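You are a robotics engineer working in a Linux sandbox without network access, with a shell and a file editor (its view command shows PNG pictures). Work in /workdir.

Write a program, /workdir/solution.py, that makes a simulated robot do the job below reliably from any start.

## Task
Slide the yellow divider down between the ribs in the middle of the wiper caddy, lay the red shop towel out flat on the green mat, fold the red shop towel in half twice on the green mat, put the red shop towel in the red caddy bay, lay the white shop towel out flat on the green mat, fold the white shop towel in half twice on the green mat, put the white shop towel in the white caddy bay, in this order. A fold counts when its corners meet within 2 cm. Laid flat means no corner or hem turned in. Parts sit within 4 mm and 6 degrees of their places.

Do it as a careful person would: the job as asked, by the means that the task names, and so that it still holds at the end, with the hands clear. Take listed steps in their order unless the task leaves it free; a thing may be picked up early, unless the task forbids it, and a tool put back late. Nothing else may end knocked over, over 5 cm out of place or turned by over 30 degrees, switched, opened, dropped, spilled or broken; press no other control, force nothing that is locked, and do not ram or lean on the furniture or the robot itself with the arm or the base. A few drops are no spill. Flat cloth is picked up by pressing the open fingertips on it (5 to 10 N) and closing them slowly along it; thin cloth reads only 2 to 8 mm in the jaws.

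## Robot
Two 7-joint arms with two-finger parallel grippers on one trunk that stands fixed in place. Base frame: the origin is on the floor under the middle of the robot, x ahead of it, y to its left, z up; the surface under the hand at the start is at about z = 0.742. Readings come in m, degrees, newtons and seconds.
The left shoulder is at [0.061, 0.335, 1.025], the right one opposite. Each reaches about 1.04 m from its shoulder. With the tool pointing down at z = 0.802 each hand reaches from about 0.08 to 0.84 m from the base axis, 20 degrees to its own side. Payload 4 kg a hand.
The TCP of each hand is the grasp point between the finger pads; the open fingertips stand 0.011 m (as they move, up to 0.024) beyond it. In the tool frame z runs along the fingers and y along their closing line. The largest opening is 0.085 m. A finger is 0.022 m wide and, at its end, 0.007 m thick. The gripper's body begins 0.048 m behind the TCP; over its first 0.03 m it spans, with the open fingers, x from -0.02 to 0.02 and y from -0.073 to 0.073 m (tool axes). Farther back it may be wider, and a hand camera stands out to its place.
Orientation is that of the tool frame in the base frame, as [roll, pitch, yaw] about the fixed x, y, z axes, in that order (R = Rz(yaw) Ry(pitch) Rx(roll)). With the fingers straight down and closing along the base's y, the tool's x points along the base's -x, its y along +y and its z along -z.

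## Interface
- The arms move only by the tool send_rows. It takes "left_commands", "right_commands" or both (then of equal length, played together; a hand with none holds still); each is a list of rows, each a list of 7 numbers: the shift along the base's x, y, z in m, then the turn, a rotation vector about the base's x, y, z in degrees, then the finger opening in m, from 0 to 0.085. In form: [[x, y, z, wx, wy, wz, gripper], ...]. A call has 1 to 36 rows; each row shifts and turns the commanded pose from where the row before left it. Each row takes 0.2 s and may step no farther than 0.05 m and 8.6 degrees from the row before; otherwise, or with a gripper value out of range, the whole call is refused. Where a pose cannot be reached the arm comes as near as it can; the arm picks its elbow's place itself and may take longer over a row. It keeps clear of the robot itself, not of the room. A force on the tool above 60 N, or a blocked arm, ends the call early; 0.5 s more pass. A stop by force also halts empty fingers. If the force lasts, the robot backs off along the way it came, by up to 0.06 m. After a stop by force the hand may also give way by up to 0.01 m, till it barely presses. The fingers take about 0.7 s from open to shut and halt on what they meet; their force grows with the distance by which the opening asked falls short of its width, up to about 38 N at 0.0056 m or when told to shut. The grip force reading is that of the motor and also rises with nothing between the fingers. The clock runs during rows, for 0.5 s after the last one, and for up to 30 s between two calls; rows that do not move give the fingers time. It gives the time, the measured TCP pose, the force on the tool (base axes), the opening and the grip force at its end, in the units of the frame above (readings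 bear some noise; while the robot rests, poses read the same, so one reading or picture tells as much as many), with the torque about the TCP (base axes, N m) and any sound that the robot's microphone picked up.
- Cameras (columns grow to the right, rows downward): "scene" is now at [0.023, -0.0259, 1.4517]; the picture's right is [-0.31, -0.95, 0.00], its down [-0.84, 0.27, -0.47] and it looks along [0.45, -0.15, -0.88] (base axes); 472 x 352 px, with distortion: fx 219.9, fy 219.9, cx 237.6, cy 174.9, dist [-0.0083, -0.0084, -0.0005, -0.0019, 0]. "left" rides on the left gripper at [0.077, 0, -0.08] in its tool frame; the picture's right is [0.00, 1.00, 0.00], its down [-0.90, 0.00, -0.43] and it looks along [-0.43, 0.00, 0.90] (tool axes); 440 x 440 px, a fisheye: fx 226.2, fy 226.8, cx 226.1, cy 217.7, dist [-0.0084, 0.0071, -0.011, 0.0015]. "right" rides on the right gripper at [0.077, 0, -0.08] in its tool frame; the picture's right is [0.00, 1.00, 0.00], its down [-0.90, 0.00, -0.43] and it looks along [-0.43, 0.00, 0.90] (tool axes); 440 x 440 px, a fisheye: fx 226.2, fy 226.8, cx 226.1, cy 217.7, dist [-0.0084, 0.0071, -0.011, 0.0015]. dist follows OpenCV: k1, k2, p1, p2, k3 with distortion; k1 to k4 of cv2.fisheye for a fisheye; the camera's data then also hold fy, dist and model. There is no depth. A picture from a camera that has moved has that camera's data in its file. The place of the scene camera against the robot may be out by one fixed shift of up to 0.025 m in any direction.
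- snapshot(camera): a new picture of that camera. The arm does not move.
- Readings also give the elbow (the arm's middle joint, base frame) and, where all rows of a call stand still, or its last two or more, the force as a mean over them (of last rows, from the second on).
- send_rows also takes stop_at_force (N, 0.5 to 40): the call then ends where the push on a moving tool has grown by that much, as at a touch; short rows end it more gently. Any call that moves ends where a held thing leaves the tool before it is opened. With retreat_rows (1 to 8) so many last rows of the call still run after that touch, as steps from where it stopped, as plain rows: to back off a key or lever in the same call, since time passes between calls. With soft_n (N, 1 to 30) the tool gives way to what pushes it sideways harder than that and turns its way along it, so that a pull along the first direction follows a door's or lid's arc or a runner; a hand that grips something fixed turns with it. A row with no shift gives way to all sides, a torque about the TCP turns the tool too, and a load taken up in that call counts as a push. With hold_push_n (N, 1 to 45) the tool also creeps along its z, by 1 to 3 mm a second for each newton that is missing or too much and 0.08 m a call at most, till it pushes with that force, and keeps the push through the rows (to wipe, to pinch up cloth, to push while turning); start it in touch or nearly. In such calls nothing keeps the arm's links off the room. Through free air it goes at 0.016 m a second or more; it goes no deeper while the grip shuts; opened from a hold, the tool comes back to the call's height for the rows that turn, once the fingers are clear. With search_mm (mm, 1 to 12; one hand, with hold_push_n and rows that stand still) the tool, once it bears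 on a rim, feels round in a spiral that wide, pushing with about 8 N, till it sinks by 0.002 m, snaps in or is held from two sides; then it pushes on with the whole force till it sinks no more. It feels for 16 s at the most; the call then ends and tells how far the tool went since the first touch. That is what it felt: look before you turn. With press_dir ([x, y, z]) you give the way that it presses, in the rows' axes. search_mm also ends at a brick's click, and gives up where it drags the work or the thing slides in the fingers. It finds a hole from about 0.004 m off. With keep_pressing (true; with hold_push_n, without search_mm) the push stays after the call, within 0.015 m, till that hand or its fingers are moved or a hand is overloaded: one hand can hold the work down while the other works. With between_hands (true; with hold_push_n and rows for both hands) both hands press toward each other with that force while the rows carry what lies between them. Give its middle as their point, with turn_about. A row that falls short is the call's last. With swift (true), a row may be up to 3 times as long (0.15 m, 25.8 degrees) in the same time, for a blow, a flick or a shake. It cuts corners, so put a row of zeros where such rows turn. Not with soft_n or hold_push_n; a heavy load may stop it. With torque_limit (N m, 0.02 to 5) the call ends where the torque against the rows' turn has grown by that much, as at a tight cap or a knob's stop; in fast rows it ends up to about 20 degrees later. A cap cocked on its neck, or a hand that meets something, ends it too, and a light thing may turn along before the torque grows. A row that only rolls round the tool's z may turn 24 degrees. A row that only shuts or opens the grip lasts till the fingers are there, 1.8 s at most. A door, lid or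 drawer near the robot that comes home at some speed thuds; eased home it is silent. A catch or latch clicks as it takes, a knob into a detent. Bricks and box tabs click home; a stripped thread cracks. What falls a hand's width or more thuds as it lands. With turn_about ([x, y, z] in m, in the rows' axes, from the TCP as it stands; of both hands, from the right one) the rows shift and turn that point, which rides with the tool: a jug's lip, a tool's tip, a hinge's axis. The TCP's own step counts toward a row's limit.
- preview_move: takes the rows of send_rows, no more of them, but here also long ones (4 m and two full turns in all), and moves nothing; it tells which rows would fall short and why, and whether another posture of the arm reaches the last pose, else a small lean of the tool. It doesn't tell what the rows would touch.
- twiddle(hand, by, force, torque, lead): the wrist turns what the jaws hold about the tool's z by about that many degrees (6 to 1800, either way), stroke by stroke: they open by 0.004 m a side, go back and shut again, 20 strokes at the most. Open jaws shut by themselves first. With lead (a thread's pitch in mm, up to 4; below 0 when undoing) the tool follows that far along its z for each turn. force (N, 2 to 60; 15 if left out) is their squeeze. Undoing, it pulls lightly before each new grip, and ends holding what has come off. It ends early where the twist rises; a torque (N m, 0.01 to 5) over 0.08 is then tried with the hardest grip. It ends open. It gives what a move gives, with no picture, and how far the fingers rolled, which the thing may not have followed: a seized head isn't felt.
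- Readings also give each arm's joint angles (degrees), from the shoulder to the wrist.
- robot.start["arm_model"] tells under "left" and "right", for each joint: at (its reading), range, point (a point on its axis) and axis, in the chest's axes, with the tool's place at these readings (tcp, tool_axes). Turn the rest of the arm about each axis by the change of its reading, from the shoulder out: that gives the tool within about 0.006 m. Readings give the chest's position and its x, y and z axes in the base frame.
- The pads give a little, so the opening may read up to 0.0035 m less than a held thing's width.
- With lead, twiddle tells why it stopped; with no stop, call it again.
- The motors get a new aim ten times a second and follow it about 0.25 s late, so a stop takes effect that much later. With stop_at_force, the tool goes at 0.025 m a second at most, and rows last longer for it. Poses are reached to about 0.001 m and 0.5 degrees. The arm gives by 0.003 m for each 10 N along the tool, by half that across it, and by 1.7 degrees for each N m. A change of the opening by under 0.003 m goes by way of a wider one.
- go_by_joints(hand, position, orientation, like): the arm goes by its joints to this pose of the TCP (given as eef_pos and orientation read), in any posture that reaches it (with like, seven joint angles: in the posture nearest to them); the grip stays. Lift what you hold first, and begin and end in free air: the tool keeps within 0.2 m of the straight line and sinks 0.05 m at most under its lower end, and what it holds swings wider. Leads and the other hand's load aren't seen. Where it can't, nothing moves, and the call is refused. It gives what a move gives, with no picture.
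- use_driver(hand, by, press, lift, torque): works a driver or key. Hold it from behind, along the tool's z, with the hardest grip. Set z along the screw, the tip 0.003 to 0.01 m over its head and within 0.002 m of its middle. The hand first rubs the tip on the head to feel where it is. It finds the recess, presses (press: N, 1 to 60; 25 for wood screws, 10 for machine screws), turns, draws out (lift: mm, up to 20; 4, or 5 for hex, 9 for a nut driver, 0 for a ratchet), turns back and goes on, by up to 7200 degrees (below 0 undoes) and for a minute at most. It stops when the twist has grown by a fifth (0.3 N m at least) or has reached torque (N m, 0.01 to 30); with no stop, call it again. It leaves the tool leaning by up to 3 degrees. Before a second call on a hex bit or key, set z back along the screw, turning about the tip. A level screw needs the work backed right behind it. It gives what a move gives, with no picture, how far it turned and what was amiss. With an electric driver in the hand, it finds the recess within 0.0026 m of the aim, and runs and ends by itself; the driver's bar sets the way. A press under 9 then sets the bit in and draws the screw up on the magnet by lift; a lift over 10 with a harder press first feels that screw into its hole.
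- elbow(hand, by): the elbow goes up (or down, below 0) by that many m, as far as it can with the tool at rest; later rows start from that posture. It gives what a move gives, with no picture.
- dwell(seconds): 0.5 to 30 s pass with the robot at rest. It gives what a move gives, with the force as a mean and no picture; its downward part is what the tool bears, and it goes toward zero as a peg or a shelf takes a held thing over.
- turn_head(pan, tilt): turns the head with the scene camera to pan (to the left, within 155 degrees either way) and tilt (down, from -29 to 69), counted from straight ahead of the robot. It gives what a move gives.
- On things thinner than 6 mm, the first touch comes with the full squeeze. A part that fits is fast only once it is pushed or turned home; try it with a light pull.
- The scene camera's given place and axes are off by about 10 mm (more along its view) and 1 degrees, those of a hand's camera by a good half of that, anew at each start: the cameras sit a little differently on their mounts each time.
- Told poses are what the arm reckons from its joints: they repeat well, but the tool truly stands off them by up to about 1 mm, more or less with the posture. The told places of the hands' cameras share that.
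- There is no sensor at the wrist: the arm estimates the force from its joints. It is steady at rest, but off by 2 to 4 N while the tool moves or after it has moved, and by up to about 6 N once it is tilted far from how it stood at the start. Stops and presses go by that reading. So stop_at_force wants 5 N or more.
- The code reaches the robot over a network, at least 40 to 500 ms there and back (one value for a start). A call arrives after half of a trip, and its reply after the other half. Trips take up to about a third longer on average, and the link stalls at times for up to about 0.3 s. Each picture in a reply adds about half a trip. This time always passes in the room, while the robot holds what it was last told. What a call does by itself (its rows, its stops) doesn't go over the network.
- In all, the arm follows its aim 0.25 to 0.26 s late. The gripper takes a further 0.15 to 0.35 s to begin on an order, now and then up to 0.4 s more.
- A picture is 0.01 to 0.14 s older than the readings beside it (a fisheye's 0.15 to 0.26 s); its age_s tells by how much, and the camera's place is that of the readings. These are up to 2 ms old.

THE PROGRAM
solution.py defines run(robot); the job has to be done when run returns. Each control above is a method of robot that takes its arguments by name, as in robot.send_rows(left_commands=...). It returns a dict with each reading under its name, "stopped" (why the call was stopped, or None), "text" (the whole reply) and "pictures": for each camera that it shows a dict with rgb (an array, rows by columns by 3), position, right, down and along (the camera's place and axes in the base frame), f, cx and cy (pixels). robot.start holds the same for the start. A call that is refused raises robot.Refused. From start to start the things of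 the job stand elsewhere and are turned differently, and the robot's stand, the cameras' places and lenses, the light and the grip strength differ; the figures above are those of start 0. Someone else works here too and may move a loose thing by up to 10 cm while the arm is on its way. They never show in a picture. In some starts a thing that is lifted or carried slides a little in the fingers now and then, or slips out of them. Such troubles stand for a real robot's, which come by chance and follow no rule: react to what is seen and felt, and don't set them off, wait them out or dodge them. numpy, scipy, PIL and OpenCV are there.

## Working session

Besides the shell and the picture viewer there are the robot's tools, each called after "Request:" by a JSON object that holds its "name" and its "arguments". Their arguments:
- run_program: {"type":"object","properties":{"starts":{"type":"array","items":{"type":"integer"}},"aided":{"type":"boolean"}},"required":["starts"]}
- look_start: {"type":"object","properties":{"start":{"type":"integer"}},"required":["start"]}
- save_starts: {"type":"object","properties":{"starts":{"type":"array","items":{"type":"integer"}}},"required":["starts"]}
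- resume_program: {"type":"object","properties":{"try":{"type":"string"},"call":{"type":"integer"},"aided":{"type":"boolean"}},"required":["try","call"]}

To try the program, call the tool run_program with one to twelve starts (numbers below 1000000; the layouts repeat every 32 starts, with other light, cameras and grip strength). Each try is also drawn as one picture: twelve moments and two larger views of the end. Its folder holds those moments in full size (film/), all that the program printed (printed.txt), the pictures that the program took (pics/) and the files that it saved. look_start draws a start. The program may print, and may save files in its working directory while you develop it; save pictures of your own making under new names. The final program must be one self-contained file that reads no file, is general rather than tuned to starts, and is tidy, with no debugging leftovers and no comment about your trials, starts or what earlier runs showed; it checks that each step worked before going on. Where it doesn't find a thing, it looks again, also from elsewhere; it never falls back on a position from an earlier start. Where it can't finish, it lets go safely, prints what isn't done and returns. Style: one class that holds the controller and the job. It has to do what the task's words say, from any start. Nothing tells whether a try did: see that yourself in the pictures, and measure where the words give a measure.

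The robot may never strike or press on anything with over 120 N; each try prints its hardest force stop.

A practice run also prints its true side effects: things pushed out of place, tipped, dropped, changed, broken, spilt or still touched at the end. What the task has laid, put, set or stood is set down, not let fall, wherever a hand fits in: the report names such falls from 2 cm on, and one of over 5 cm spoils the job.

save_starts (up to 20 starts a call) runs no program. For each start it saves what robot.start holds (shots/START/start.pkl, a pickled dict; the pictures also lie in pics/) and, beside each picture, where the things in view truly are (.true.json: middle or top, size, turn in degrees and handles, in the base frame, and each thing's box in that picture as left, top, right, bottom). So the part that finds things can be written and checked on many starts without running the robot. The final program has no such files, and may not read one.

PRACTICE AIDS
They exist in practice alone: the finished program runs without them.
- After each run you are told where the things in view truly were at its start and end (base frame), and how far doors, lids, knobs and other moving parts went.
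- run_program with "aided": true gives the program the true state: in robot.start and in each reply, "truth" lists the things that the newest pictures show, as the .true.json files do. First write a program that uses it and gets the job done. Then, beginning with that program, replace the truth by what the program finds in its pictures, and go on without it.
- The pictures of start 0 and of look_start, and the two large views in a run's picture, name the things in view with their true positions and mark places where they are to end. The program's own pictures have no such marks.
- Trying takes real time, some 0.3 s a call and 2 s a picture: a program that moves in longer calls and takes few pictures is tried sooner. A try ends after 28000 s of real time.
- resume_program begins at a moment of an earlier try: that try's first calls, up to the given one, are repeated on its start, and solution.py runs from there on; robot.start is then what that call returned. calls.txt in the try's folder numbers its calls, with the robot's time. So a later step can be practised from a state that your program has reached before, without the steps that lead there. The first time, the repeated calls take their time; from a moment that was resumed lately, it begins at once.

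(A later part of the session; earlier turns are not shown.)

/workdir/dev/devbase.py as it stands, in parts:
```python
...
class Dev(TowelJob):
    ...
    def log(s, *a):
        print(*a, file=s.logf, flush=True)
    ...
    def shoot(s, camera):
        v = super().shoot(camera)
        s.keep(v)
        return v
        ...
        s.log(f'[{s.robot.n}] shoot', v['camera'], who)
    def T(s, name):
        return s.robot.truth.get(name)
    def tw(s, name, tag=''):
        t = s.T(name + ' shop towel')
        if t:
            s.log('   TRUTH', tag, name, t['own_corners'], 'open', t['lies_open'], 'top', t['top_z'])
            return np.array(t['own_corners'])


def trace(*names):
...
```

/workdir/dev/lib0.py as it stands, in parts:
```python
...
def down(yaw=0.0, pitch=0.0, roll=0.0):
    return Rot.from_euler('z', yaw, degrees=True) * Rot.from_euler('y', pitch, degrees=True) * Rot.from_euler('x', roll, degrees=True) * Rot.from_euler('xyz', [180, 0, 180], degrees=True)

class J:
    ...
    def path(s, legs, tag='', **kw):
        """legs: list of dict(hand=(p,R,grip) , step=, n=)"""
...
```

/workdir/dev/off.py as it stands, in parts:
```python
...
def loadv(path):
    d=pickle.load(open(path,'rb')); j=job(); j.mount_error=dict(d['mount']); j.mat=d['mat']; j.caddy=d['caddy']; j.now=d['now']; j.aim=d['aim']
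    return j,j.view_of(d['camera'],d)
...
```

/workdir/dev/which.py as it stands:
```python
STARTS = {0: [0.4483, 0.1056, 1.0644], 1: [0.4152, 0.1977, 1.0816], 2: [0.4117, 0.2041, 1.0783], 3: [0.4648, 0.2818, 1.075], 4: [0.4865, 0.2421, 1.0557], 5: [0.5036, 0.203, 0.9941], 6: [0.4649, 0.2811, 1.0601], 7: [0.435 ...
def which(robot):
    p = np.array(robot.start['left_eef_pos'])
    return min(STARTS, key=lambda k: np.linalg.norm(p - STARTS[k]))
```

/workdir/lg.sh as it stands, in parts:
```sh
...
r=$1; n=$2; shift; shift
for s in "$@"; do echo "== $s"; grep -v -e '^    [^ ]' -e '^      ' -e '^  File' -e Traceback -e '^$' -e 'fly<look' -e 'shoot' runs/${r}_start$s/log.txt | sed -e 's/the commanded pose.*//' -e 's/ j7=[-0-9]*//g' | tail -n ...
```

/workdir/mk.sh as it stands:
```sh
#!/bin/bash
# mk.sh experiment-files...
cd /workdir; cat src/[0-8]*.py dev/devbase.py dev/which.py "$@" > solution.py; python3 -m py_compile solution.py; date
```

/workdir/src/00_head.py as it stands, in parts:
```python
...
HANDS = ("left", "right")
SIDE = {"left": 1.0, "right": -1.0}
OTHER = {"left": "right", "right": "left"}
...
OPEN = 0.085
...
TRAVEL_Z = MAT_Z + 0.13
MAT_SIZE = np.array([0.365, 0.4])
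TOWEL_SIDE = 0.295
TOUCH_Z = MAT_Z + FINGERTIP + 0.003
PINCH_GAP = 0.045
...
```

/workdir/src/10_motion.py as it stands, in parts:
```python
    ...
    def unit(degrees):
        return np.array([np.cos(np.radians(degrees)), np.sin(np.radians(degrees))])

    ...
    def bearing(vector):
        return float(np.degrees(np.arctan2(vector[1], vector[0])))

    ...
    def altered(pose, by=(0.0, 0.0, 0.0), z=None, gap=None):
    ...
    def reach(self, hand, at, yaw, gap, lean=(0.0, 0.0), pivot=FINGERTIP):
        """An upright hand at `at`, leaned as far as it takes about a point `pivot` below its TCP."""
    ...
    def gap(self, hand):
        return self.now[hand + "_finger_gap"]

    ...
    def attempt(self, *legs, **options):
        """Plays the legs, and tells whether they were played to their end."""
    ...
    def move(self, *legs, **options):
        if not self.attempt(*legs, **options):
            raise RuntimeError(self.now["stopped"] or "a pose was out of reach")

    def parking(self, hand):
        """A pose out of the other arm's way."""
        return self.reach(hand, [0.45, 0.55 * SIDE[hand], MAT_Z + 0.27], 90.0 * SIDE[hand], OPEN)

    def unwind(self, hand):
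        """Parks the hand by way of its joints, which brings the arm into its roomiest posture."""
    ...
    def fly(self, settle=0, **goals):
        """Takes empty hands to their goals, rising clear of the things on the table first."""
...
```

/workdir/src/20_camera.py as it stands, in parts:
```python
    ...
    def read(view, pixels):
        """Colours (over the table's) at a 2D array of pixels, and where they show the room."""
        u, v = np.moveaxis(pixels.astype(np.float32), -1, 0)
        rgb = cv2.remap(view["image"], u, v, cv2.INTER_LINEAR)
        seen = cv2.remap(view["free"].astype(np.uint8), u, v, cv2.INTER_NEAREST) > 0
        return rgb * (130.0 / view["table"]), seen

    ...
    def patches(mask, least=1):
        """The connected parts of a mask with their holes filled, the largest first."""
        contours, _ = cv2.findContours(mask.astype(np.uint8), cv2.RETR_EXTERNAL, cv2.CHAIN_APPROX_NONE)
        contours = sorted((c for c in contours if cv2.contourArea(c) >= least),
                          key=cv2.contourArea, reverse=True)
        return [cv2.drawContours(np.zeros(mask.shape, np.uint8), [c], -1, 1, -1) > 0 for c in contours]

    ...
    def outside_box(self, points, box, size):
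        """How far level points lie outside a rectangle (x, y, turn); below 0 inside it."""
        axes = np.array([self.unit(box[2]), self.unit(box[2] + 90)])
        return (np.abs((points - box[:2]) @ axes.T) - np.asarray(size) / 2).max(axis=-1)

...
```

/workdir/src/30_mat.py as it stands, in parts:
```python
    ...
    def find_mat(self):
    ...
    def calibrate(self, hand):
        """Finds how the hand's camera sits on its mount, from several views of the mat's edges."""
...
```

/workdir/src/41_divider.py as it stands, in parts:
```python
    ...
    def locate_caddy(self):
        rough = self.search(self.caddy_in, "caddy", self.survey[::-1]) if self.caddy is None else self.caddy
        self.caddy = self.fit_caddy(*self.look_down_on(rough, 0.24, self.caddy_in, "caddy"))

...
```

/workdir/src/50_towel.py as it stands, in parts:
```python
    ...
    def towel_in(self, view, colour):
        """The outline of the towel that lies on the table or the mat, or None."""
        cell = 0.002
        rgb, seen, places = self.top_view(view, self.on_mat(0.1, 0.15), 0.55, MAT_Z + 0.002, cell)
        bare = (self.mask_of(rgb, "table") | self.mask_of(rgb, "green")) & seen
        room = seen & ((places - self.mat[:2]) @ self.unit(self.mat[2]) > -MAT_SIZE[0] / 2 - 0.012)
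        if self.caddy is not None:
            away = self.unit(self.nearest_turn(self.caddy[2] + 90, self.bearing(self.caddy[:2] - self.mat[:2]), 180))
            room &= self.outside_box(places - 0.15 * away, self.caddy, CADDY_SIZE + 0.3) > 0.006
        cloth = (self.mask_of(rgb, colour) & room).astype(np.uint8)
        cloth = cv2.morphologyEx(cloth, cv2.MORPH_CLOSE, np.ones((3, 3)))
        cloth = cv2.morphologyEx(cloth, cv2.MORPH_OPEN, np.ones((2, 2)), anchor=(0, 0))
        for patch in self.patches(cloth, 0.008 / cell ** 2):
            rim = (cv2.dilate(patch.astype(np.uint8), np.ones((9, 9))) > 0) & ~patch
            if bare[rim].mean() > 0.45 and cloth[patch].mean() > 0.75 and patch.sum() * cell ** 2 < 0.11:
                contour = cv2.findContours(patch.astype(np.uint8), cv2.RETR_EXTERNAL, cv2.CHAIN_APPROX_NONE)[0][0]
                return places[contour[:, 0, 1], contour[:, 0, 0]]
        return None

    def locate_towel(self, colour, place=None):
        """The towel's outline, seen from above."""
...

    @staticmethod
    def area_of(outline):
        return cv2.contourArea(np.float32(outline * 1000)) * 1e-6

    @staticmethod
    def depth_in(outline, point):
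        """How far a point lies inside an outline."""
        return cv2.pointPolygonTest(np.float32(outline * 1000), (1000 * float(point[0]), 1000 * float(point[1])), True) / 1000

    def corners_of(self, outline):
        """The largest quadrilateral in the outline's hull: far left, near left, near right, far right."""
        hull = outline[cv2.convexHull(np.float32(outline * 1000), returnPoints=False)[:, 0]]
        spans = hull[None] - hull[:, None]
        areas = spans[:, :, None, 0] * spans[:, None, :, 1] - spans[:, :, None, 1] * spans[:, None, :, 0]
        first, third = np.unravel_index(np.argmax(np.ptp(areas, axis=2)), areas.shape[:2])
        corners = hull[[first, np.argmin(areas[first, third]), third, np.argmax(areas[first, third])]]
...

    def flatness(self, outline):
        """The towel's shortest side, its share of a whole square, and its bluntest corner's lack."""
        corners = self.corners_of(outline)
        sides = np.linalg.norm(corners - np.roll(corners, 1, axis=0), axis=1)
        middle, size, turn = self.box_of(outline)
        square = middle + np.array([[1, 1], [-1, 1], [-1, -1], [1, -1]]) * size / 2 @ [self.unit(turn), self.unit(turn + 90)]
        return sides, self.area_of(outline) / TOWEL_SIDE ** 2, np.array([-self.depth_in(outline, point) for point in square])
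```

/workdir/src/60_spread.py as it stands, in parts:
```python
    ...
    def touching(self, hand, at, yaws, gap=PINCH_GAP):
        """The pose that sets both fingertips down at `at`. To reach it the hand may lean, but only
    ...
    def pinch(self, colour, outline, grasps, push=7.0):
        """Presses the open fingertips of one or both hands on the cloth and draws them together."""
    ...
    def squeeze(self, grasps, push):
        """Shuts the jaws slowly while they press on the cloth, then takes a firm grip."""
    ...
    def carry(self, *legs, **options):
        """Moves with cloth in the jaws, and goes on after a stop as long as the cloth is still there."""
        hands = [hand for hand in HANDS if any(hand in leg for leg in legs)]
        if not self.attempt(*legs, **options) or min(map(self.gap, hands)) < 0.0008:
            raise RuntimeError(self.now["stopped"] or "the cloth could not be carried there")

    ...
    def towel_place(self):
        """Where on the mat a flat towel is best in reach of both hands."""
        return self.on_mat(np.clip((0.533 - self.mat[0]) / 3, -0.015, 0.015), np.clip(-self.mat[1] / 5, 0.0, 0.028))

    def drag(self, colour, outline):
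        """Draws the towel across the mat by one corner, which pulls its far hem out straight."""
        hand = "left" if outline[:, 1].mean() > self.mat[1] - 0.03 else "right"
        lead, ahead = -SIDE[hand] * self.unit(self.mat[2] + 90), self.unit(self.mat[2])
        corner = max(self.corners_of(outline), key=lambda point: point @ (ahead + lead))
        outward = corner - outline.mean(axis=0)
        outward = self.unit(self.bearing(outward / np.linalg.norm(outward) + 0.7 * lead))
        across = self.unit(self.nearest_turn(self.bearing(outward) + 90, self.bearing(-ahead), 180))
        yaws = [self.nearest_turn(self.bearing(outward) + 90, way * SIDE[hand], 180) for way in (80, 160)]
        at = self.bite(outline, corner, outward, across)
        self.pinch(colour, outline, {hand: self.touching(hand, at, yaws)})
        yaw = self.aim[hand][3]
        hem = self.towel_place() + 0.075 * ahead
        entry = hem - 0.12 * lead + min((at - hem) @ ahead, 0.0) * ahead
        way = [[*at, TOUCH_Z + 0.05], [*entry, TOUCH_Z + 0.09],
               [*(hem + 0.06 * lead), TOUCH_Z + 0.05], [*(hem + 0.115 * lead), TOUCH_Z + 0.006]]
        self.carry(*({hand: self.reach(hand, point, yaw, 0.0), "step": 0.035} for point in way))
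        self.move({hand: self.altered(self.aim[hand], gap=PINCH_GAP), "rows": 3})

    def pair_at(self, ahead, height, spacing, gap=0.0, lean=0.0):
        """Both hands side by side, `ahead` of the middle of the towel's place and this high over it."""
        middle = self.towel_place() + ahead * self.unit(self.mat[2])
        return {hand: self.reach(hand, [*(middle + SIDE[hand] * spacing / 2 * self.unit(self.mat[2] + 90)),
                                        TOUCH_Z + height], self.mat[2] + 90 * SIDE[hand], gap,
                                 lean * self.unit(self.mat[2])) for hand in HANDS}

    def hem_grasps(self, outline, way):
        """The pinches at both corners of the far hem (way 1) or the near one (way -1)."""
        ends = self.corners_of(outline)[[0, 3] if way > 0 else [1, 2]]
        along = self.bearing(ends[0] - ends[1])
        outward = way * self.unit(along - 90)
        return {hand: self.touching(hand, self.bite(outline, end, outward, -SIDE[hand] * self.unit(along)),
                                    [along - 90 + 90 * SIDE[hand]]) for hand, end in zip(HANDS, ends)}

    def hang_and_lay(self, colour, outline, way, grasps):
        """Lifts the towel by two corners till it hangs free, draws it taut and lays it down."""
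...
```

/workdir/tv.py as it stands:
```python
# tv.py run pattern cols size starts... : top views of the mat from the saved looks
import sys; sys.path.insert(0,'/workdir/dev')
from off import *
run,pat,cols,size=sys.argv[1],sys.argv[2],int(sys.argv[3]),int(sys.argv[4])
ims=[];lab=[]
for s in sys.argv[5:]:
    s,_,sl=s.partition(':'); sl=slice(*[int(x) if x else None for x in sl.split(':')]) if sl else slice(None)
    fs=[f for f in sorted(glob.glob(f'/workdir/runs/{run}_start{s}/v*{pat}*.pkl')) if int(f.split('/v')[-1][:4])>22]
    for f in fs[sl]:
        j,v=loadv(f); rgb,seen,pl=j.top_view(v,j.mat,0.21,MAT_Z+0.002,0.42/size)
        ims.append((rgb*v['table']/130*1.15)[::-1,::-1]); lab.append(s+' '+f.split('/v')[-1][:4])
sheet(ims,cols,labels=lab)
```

View /workdir/pics/m.png

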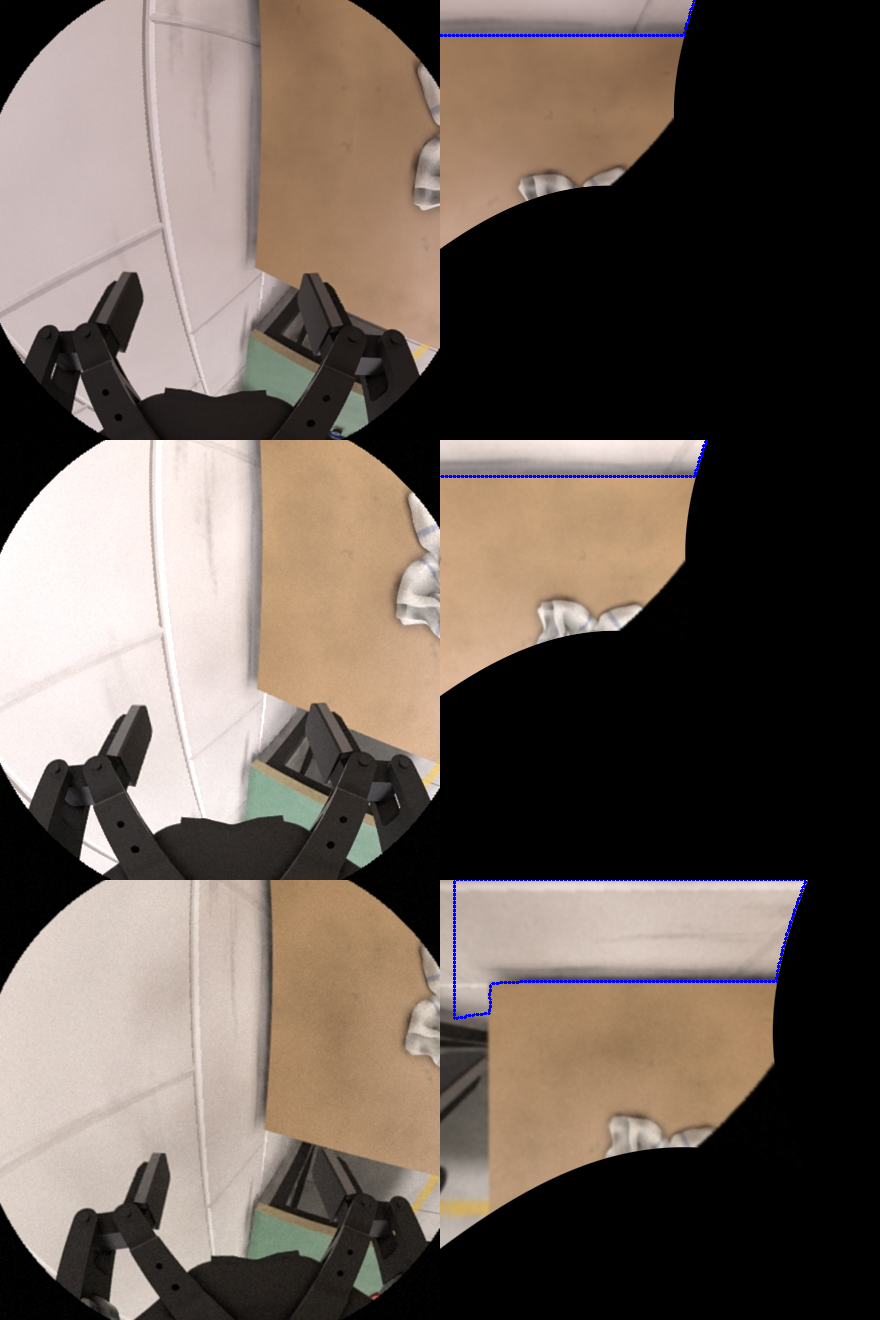

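```bash
cd /workdir && for s in 0 6 8; do echo == $s; grep -e TRUTH -e flatness -e ERR -e 'squeeze<' -e '!!' runs/014_start$s/log.txt | sed -e 's/ j7=[-0-9]*//g' -e 's/F=\[[^]]*\]//g' -e 's/the commanded pose.*//' | cut -c1-230; done; python3 tv.py 014 right_look 4 260 0 6 8
```

```text
== 0
   TRUTH start red [[0.352, 0.239, 0.746], [0.381, 0.156, 0.766], [0.532, 0.128, 0.741], [0.481, 0.27, 0.741]] open 0.28 top 0.783
[26] t=54.2 squeeze<pinch | l20 [0.5013, 0.1385, 0.7658]  gap=2.1 g=33.9
   TRUTH  red [[0.482, 0.019, 0.751], [0.47, -0.123, 0.753], [0.612, -0.245, 0.748], [0.648, -0.007, 0.747]] open 0.56 top 0.783
   >> flatness(<(396, 2)>) = ([0.2354 0.1683 0.1684 0.2389], 0.5329, [0.0021 0.0533 0.0777 0.0265])
[34] t=78.8 squeeze<pinch | l20 [0.6145, -0.0208, 0.7671]  gap=2.1 g=38.0 | r20 [0.5791, -0.2278, 0.7677]  gap=2.4 g=38.2
[36] t=84.7 hang_and_lay<run | l13 [0.3168, 0.0014, 1.0679]  gap=2.1 g=37.3 | r13 [0.3173, -0.2272, 1.0674]  gap=2.4 g=37.4 !! stopped in row 8 (right hand): the force on the tool changed by as much as was asked; 
   TRUTH  red [[0.348, 0.012, 0.743], [0.372, -0.278, 0.747], [0.63, -0.251, 0.743], [0.645, 0.019, 0.744]] open 0.91 top 0.766
   >> flatness(<(548, 2)>) = ([0.2665 0.2922 0.2849 0.2555], 0.8742, [0.0018 0.0029 0.0157 0.0328])
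[46] t=119.5 squeeze<pinch | l20 [0.3776, -0.0059, 0.7672]  gap=2.1 g=37.4 | r20 [0.3985, -0.2642, 0.7671]  gap=2.1 g=37.9
   TRUTH  red [[0.41, 0.044, 0.743], [0.355, -0.237, 0.743], [0.652, -0.249, 0.747], [0.65, 0.04, 0.744]] open 0.91 top 0.758
   >> flatness(<(557, 2)>) = ([0.286  0.262  0.2772 0.2882], 0.8716, [0.0143 0.0168 0.0134 0.0162])
[58] t=152.3 squeeze<pinch | l20 [0.6189, 0.0226, 0.767]  gap=2.1 g=38.3 | r20 [0.6202, -0.2377, 0.767]  gap=2.1 g=37.6
   TRUTH  red [[0.342, 0.037, 0.743], [0.344, -0.253, 0.751], [0.641, -0.26, 0.743], [0.638, 0.036, 0.744]] open 1.0 top 0.751
   >> flatness(<(579, 2)>) = ([0.2901 0.288  0.286  0.294 ], 0.9603, [0.0045 0.0028 0.0122 0.0089])
== 6
   TRUTH start red [[0.406, 0.459, 0.746], [0.421, 0.371, 0.767], [0.564, 0.318, 0.741], [0.539, 0.466, 0.741]] open 0.28 top 0.783
[26] t=76.8 squeeze<pinch | l20 [0.5367, 0.3303, 0.7674]  gap=8.6 g=11.1
[27] t=84.3 squeeze<pinch | l4 [0.5375, 0.3303, 0.7692]  gap=3.9 g=2.8
[28] t=86.4 squeeze<pinch | l4 [0.5373, 0.3303, 0.7687]  gap=2.3 g=23.0
   TRUTH  red [[0.599, 0.174, 0.751], [0.55, 0.029, 0.746], [0.679, -0.114, 0.756], [0.716, 0.101, 0.749]] open 0.56 top 0.777
   >> flatness(<(400, 2)>) = ([0.2187 0.2119 0.2147 0.1456], 0.5317, [0.0475 0.0515 0.0845 0.0128])
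[36] t=114.4 squeeze<pinch | l20 [0.6821, 0.0887, 0.7682]  gap=2.0 g=23.3 | r20 [0.6491, -0.1015, 0.7674]  gap=2.7 g=22.7
[38] t=122.3 hang_and_lay<run | l16 [0.3871, 0.1371, 1.0667]  gap=2.0 g=22.9 | r16 [0.3877, -0.1179, 1.0664]  gap=2.7 g=22.9 !! stopped in row 16 (left hand): the force on the tool changed by as much as was asked; 
   TRUTH  red [[0.419, 0.122, 0.744], [0.482, -0.154, 0.748], [0.722, -0.129, 0.745], [0.715, 0.144, 0.746]] open 0.82 top 0.766
   >> flatness(<(534, 2)>) = ([0.2701 0.291  0.279  0.2374], 0.7764, [0.0017 0.0027 0.0388 0.0167])
[48] t=156.4 squeeze<pinch | l20 [0.449, 0.1113, 0.7678]  gap=2.0 g=22.7 | r20 [0.5049, -0.1385, 0.7673]  gap=2.3 g=3.6
[49] t=158.9 squeeze<pinch | r4 [0.5046, -0.1386, 0.7676]  gap=2.0 g=22.8
   TRUTH  red [[0.427, 0.166, 0.743], [0.417, -0.134, 0.743], [0.71, -0.135, 0.751], [0.719, 0.151, 0.745]] open 0.98 top 0.752
   >> flatness(<(578, 2)>) = ([0.2841 0.2884 0.2942 0.2901], 0.9446, [0.0108 0.0018 0.0077 0.0134])
[61] t=194.8 squeeze<pinch | l20 [0.6884, 0.1337, 0.7683]  gap=2.0 g=22.8 | r20 [0.6813, -0.1254, 0.7672]  gap=2.0 g=23.0
   TRUTH  red [[0.41, 0.17, 0.743], [0.411, -0.13, 0.743], [0.71, -0.133, 0.745], [0.707, 0.164, 0.744]] open 1.0 top 0.749
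   >> flatness(<(584, 2)>) = ([0.29   0.2921 0.294  0.292 ], 0.9634, [0.0085 0.0014 0.0102 0.0072])
== 8
   TRUTH start red [[0.467, 0.198, 0.747], [0.463, 0.11, 0.767], [0.59, 0.025, 0.741], [0.598, 0.176, 0.741]] open 0.28 top 0.783
[26] t=52.8 squeeze<pinch | l20 [0.5608, 0.0418, 0.7658]  gap=11.5 g=21.7
   TRUTH  red [[0.463, -0.005, 0.743], [0.498, -0.269, 0.747], [0.683, -0.299, 0.768], [0.742, -0.058, 0.75]] open 0.71 top 0.777
   >> flatness(<(487, 2)>) = ([0.2456 0.2789 0.262  0.1927], 0.6779, [0.0033 0.0097 0.0821 0.0171])
[34] t=78.3 squeeze<pinch | l20 [0.709, -0.0654, 0.7686]  gap=1.9 g=25.6 | r20 [0.6629, -0.2773, 0.7687]  gap=11.2 g=19.6
[36] t=85.0 hang_and_lay<run | l11 [0.386, -0.0369, 1.0625]  gap=1.9 g=25.4 | r11 [0.3873, -0.2916, 1.0687]  gap=10.9 g=18.3 !! stopped in row 11 (left hand): the force on the tool changed by as much as was asked; 
   TRUTH  red [[0.416, -0.026, 0.743], [0.445, -0.314, 0.746], [0.698, -0.29, 0.756], [0.713, -0.016, 0.744]] open 0.89 top 0.757
   >> flatness(<(547, 2)>) = ([0.2725 0.2922 0.2834 0.249 ], 0.8600, [0.0004 0.0024 0.018  0.0289])
[46] t=115.1 squeeze<pinch | l20 [0.4453, -0.0432, 0.7671]  gap=1.9 g=25.8 | r20 [0.4705, -0.3, 0.7672]  gap=1.9 g=25.6
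[48] t=121.2 hang_and_lay<run | l6 [0.7373, -0.0255, 1.0654]  gap=1.9 g=25.9 | r6 [0.7416, -0.2956, 1.0675]  gap=1.9 g=26.0 !! stopped in row 6 (left hand): the force on the tool changed by as much as was asked; 
   TRUTH  red [[0.43, -0.004, 0.743], [0.421, -0.295, 0.743], [0.714, -0.303, 0.747], [0.717, -0.01, 0.744]] open 0.97 top 0.751
   >> flatness(<(570, 2)>) = ([0.2861 0.2841 0.2841 0.2862], 0.9335, [0.0115 0.0037 0.0114 0.0142])
[58] t=149.5 squeeze<pinch | l20 [0.6882, -0.0319, 0.7669]  gap=1.9 g=25.7 | r20 [0.6839, -0.2905, 0.7672]  gap=2.6 g=23.3
   TRUTH  red [[0.42, -0.019, 0.743], [0.427, -0.316, 0.743], [0.721, -0.309, 0.743], [0.71, -0.02, 0.744]] open 0.98 top 0.751
   >> flatness(<(573, 2)>) = ([0.2843 0.284  0.2901 0.2881], 0.9324, [0.0076 0.0027 0.0114 0.0093])
```

View /workdir/pics/m.png

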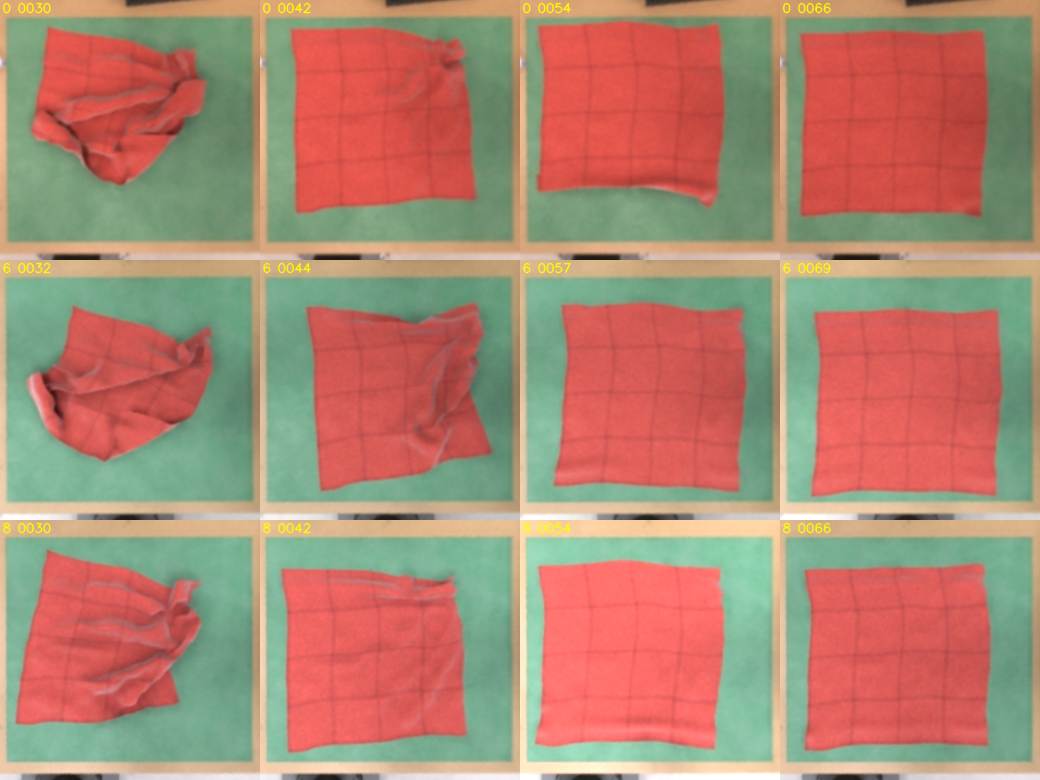

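```bash
cd /workdir && python3 - <<'E'
import re
p='src/50_towel.py'; s=open(p).read()
s=s.replace('''        room = seen & ((places - self.mat[:2]) @ self.unit(self.mat[2]) > -MAT_SIZE[0] / 2 - 0.012)
''','''        room = np.zeros(seen.shape, np.uint8)
        for patch in self.patches(cv2.erode(bare.astype(np.uint8), np.ones((3, 3))))[:1]:
            cv2.fillConvexPoly(room, cv2.convexHull(cv2.findNonZero(patch.astype(np.uint8))), 1)
        room = seen & (room > 0)
''')
s=s.replace("bare[rim].mean() > 0.45","bare[rim].mean() > 0.5")
open(p,'w').write(s)
E
cat > /tmp/a.py <<'E'
import sys; sys.path.insert(0,'/workdir/dev')
from off import *
for s in (0,3,6,8,21,23):
    fs=sorted(glob.glob(f'/workdir/runs/014_start{s}/v*look*.pkl'))
    jl,_=loadv(fs[9])
    for col in ('white','red'):
        out=[]
        for f in fs[:11]:
            j,v=loadv(f); j.mat=jl.mat; j.caddy=jl.caddy; o=j.towel_in(v,col)
            t=v['truth'].get(col+' shop towel')
            out.append('-' if o is None else '%.0f/%.0f'%(1000*np.linalg.norm(o.mean(0)-np.array(t['own_corners'])[:,:2].mean(0)), 1e4*j.area_of(o)))
        print(s,col,out)
print(v['truth']['white shop towel'])
E
python3 /tmp/a.py
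```

```text
0 white ['26/254', '58/118', '68/88', '-', '21/292', '-', '-', '-', '-', '10/275', '-']
0 red ['7/224', '10/218', '18/165', '5/210', '14/202', '38/168', '-', '-', '-', '18/216', '32/464']
3 white ['21/304', '-', '-', '-', '23/318', '-', '-', '-', '-', '14/276', '-']
3 red ['30/143', '7/234', '28/157', '7/234', '38/115', '-', '-', '-', '-', '21/222', '-']
6 white ['19/220', '49/134', '59/107', '-', '21/243', '-', '-', '-', '-', '5/279', '-']
6 red ['28/198', '15/215', '-', '23/151', '-', '57/95', '-', '-', '-', '21/215', '48/463']
8 white ['22/264', '-', '-', '-', '12/278', '-', '-', '-', '-', '10/274', '-']
8 red ['35/146', '21/213', '26/159', '15/186', '21/219', '30/193', '-', '-', '-', '21/216', '11/590']
21 white ['21/303', '-', '-', '-', '40/141', '-', '-', '-', '-', '15/269', '-']
21 red ['25/169', '7/233', '19/170', '5/227', '38/145', '-', '-', '-', '-', '23/221', '-']
23 white ['35/174', '-', '-', '-', '17/310', '-', '-', '-', '-', '16/278', '-']
23 red ['8/210', '24/219', '16/183', '13/200', '16/226', '29/171', '-', '-', '-', '25/223', '-']
{'name': 'white shop towel', 'centre': [0.675, 0.201, 0.751], 'corners': [[0.592, 0.104, 0.741], [0.742, 0.106, 0.741], [0.778, 0.269, 0.754], [0.604, 0.29, 0.753]], 'top_z': 0.773, 'own_corners': [[0.592, 0.104, 0.741], [0.742, 0.106, 0.741], [0.775, 0.268, 0.741], [0.641, 0.278, 0.76]], 'lies_open': 0.33}
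```

```bash
cd /workdir && python3 - <<'E'
p='src/50_towel.py'; s=open(p).read()
i=s.index('    def flatness(')
s=s[:i]+'''    @staticmethod
    def sides_of(corners):
        return np.linalg.norm(corners - np.roll(corners, -1, axis=0), axis=1)

    def overhang(self, outline):
        """How far an outline stands out over the mat's edge."""
        return self.outside_box(outline, self.mat, MAT_SIZE).max()

    def lies_flat(self, outline):
        """Whether the outline is that of the whole square on the mat, with no corner or hem turned in."""
        corners = self.corners_of(outline)
        diagonals = np.linalg.norm(corners[:2] - corners[2:], axis=1)
        return (self.overhang(outline) < 0.0 and self.area_of(outline) > 0.93 * TOWEL_SIDE ** 2
                and self.sides_of(corners).min() > 0.96 * TOWEL_SIDE and diagonals.min() > 1.35 * TOWEL_SIDE)
'''
open(p,'w').write(s)
p='src/60_spread.py'; s=open(p).read()
s+='''
    def give_up_cloth(self):
        """Lays down on the mat whatever cloth the hands hold, and opens them."""
        holding = [hand for hand in HANDS if self.aim[hand][6] == 0.0 and self.gap(hand) > 0.0008]
        raised = [hand for hand in holding if self.aim[hand][2] > TOUCH_Z + 0.05]
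        if len(raised) == 1:
            hand, other = raised[0], OTHER[raised[0]]
            self.attempt({other: self.altered(self.aim[other], z=max(self.aim[other][2], TRAVEL_Z), gap=OPEN)})
            self.attempt({other: self.parking(other)})
            self.draw_across(hand, self.aim[hand][2] - TOUCH_Z)
        elif raised:
            spacing = np.linalg.norm(self.aim["left"][:2] - self.aim["right"][:2])
            self.attempt({**self.pair_at(0.08, 0.01, spacing), "step": 0.03})
        self.attempt({**{hand: self.altered(self.aim[hand], gap=max(self.aim[hand][6], PINCH_GAP))
                         for hand in HANDS}, "rows": 3})

    def spread(self, colour):
        """Lays the towel out flat on the mat and gives its outline."""
        place, way = None, 1
        for _ in range(14):
            outline = self.locate_towel(colour, place)
            if self.lies_flat(outline):
                return outline
            corners = self.corners_of(outline)
            ways = [way for way, ends in ((way, corners[[0, 3]] if way > 0 else corners[[1, 2]]),
                                          (-way, corners[[1, 2]] if way > 0 else corners[[0, 3]]))
                    if np.linalg.norm(ends[0] - ends[1]) > 0.2 and self.overhang(ends) < 0.04]
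            try:
                if ways:
                    self.hang_and_lay(colour, outline, ways[0], self.hem_grasps(outline, ways[0]))
                    way = -ways[0]
                else:
                    self.drag(colour, outline)
                    way = 1
                place = self.towel_place()
            except RuntimeError as trouble:
                print(f"Spreading the {colour} towel again: {trouble}")
                self.give_up_cloth()
                place = outline.mean(axis=0)
        raise RuntimeError(f"the {colour} towel could not be laid flat")
'''
old=s[s.index("        yaw = self.aim[hand][3]\n        hem = self.towel_place()"):s.index("    def pair_at(")]
new='''        self.carry({hand: self.altered(self.aim[hand], by=[0.0, 0.0, 0.05]), "step": 0.025})
        self.draw_across(hand, 0.09)

    def draw_across(self, hand, height):
        """Takes the corner that the hand holds across the mat, down onto it, and lets it go."""
        lead, ahead = -SIDE[hand] * self.unit(self.mat[2] + 90), self.unit(self.mat[2])
        hem = self.towel_place() + 0.075 * ahead
        entry = hem - 0.12 * lead + min((self.aim[hand][:2] - hem) @ ahead, 0.0) * ahead
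        way = [[*entry, TOUCH_Z + height], [*(hem + 0.06 * lead), TOUCH_Z + 0.05],
               [*(hem + 0.115 * lead), TOUCH_Z + 0.006]]
        self.attempt(*({hand: self.reach(hand, point, self.aim[hand][3], 0.0), "step": 0.035} for point in way))
        if self.aim[hand][2] > TOUCH_Z + 0.03:
            self.attempt({hand: self.reach(hand, way[-1], self.aim[hand][3], 0.0), "step": 0.035})
        self.attempt({hand: self.altered(self.aim[hand], gap=PINCH_GAP), "rows": 3})

'''
s=s.replace(old,new)
open(p,'w').write(s)
E
cat > src/70_fold.py <<'E'

    # ------------------------------------------------------------------ folding

    def fold_once(self, colour, outline, way=1):
        """Lifts the flat towel by its middle line, so that the halves hang together, and lays it down."""
        corners = self.corners_of(outline)
        ends = (corners[0] + corners[1]) / 2, (corners[3] + corners[2]) / 2
        along = self.bearing(ends[0] - ends[1])
        grasps = {}
        for hand, end in zip(HANDS, ends):
            at = end + (self.depth_in(outline, end) - 0.014) * SIDE[hand] * self.unit(along)
            grasps[hand] = self.touching(hand, at, [along - 90 + 90 * SIDE[hand]])
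        spacing = np.linalg.norm(grasps["left"][:2] - grasps["right"][:2])
        self.pinch(colour, outline, grasps)
        self.carry({**{hand: self.altered(self.aim[hand], by=[0.0, 0.0, 0.08]) for hand in HANDS}, "step": 0.02},
                   {**self.pair_at(-0.09 * way, 0.15, spacing), "step": 0.02}, {"rows": 3})
        self.hook()
        self.carry({**self.pair_at(-0.08 * way, 0.125, spacing), "step": 0.02},
                   {**self.pair_at(0.03 * way, 0.03, spacing), "step": 0.02},
                   {**self.pair_at(0.05 * way, 0.004, spacing), "step": 0.01})
        self.hook()
        self.move({**self.pair_at(0.05 * way, 0.006, spacing, 0.02), "rows": 3, "ramp": True},
                  {**self.pair_at(0.1 * way, 0.008, spacing, 0.02), "step": 0.01},
                  {**self.pair_at(0.1 * way, 0.05, spacing, 0.02), "step": 0.02})
E
cat > dev/e9.py <<'E'


trace('lies_flat')
def hook(s):
    s.shoot('scene')
Dev.hook = hook
def test_pinch(j, hand, at, yaw, gap, push, tag, lean=0.0):
    pose = j.touching(hand, at, [yaw], gap)
    j.fly(**{hand: j.altered(pose, by=[0, 0, 0.03])})
    j.move({hand: j.altered(pose, by=[0, 0, 0.012]), 'step': 0.02}, {hand: pose, 'step': 0.006})
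    j.squeeze({hand: pose}, push)
    j.log('   PINCH', tag, gap, push, 'gap %.1f' % (1000 * j.gap(hand)), 'g', j.now[hand + '_grasp_force'])
    j.attempt({hand: pose, 'rows': 10, 'ramp': True}, hold_push_n=push)
    j.move({hand: j.altered(pose, by=[0, 0, 0.03]), 'step': 0.015})
def run(robot):
    j = Dev(robot)
    k = which(robot)
    colour = ('red', 'white')[k % 2]
    try:
        j.find_mat()
        for h in HANDS: j.unwind(h)
        for h in HANDS:
            j.calibrate(h); j.log('cal', h, j.mount_error[h], j.mat)
        j.locate_caddy()
        o = j.spread(colour); j.tw(colour, 'flat')
        j.fold_once(colour, o, 1 if k % 4 < 2 else -1)
        o = j.locate_towel(colour, j.towel_place()); j.tw(colour, 'fold1'); j.log(j.T(colour + ' shop towel'))
        c = j.corners_of(o)
        mid = c.mean(axis=0)
        test_pinch(j, 'right', mid, 0, 0.045, 7, 'middle')
        o = j.locate_towel(colour, j.towel_place()); j.tw(colour, 'after')
        c = j.corners_of(o)
        test_pinch(j, 'right', (c[2] + c[3]) / 2 + [0, 0.0225 - 0.006], 0, 0.045, 7, 'plough')
        o = j.locate_towel(colour, j.towel_place()); j.tw(colour, 'after')
        j.log('DONE')
    except Exception:
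        j.log(traceback.format_exc())
E
python3 - <<'E'
p='/workdir/dev/devbase.py'; s=open(p).read()
s=s.replace('''    def T(s, name):''','''    def locate_towel(s, colour, place=None):
        o = super().locate_towel(colour, place); s.tw(colour, 'seen'); return o
    def T(s, name):''')
open(p,'w').write(s)
E
sed -i 's/; j.tw(colour, .after.)//' dev/e9.py; ./mk.sh dev/e9.py
```

```text
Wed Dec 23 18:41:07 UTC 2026
```

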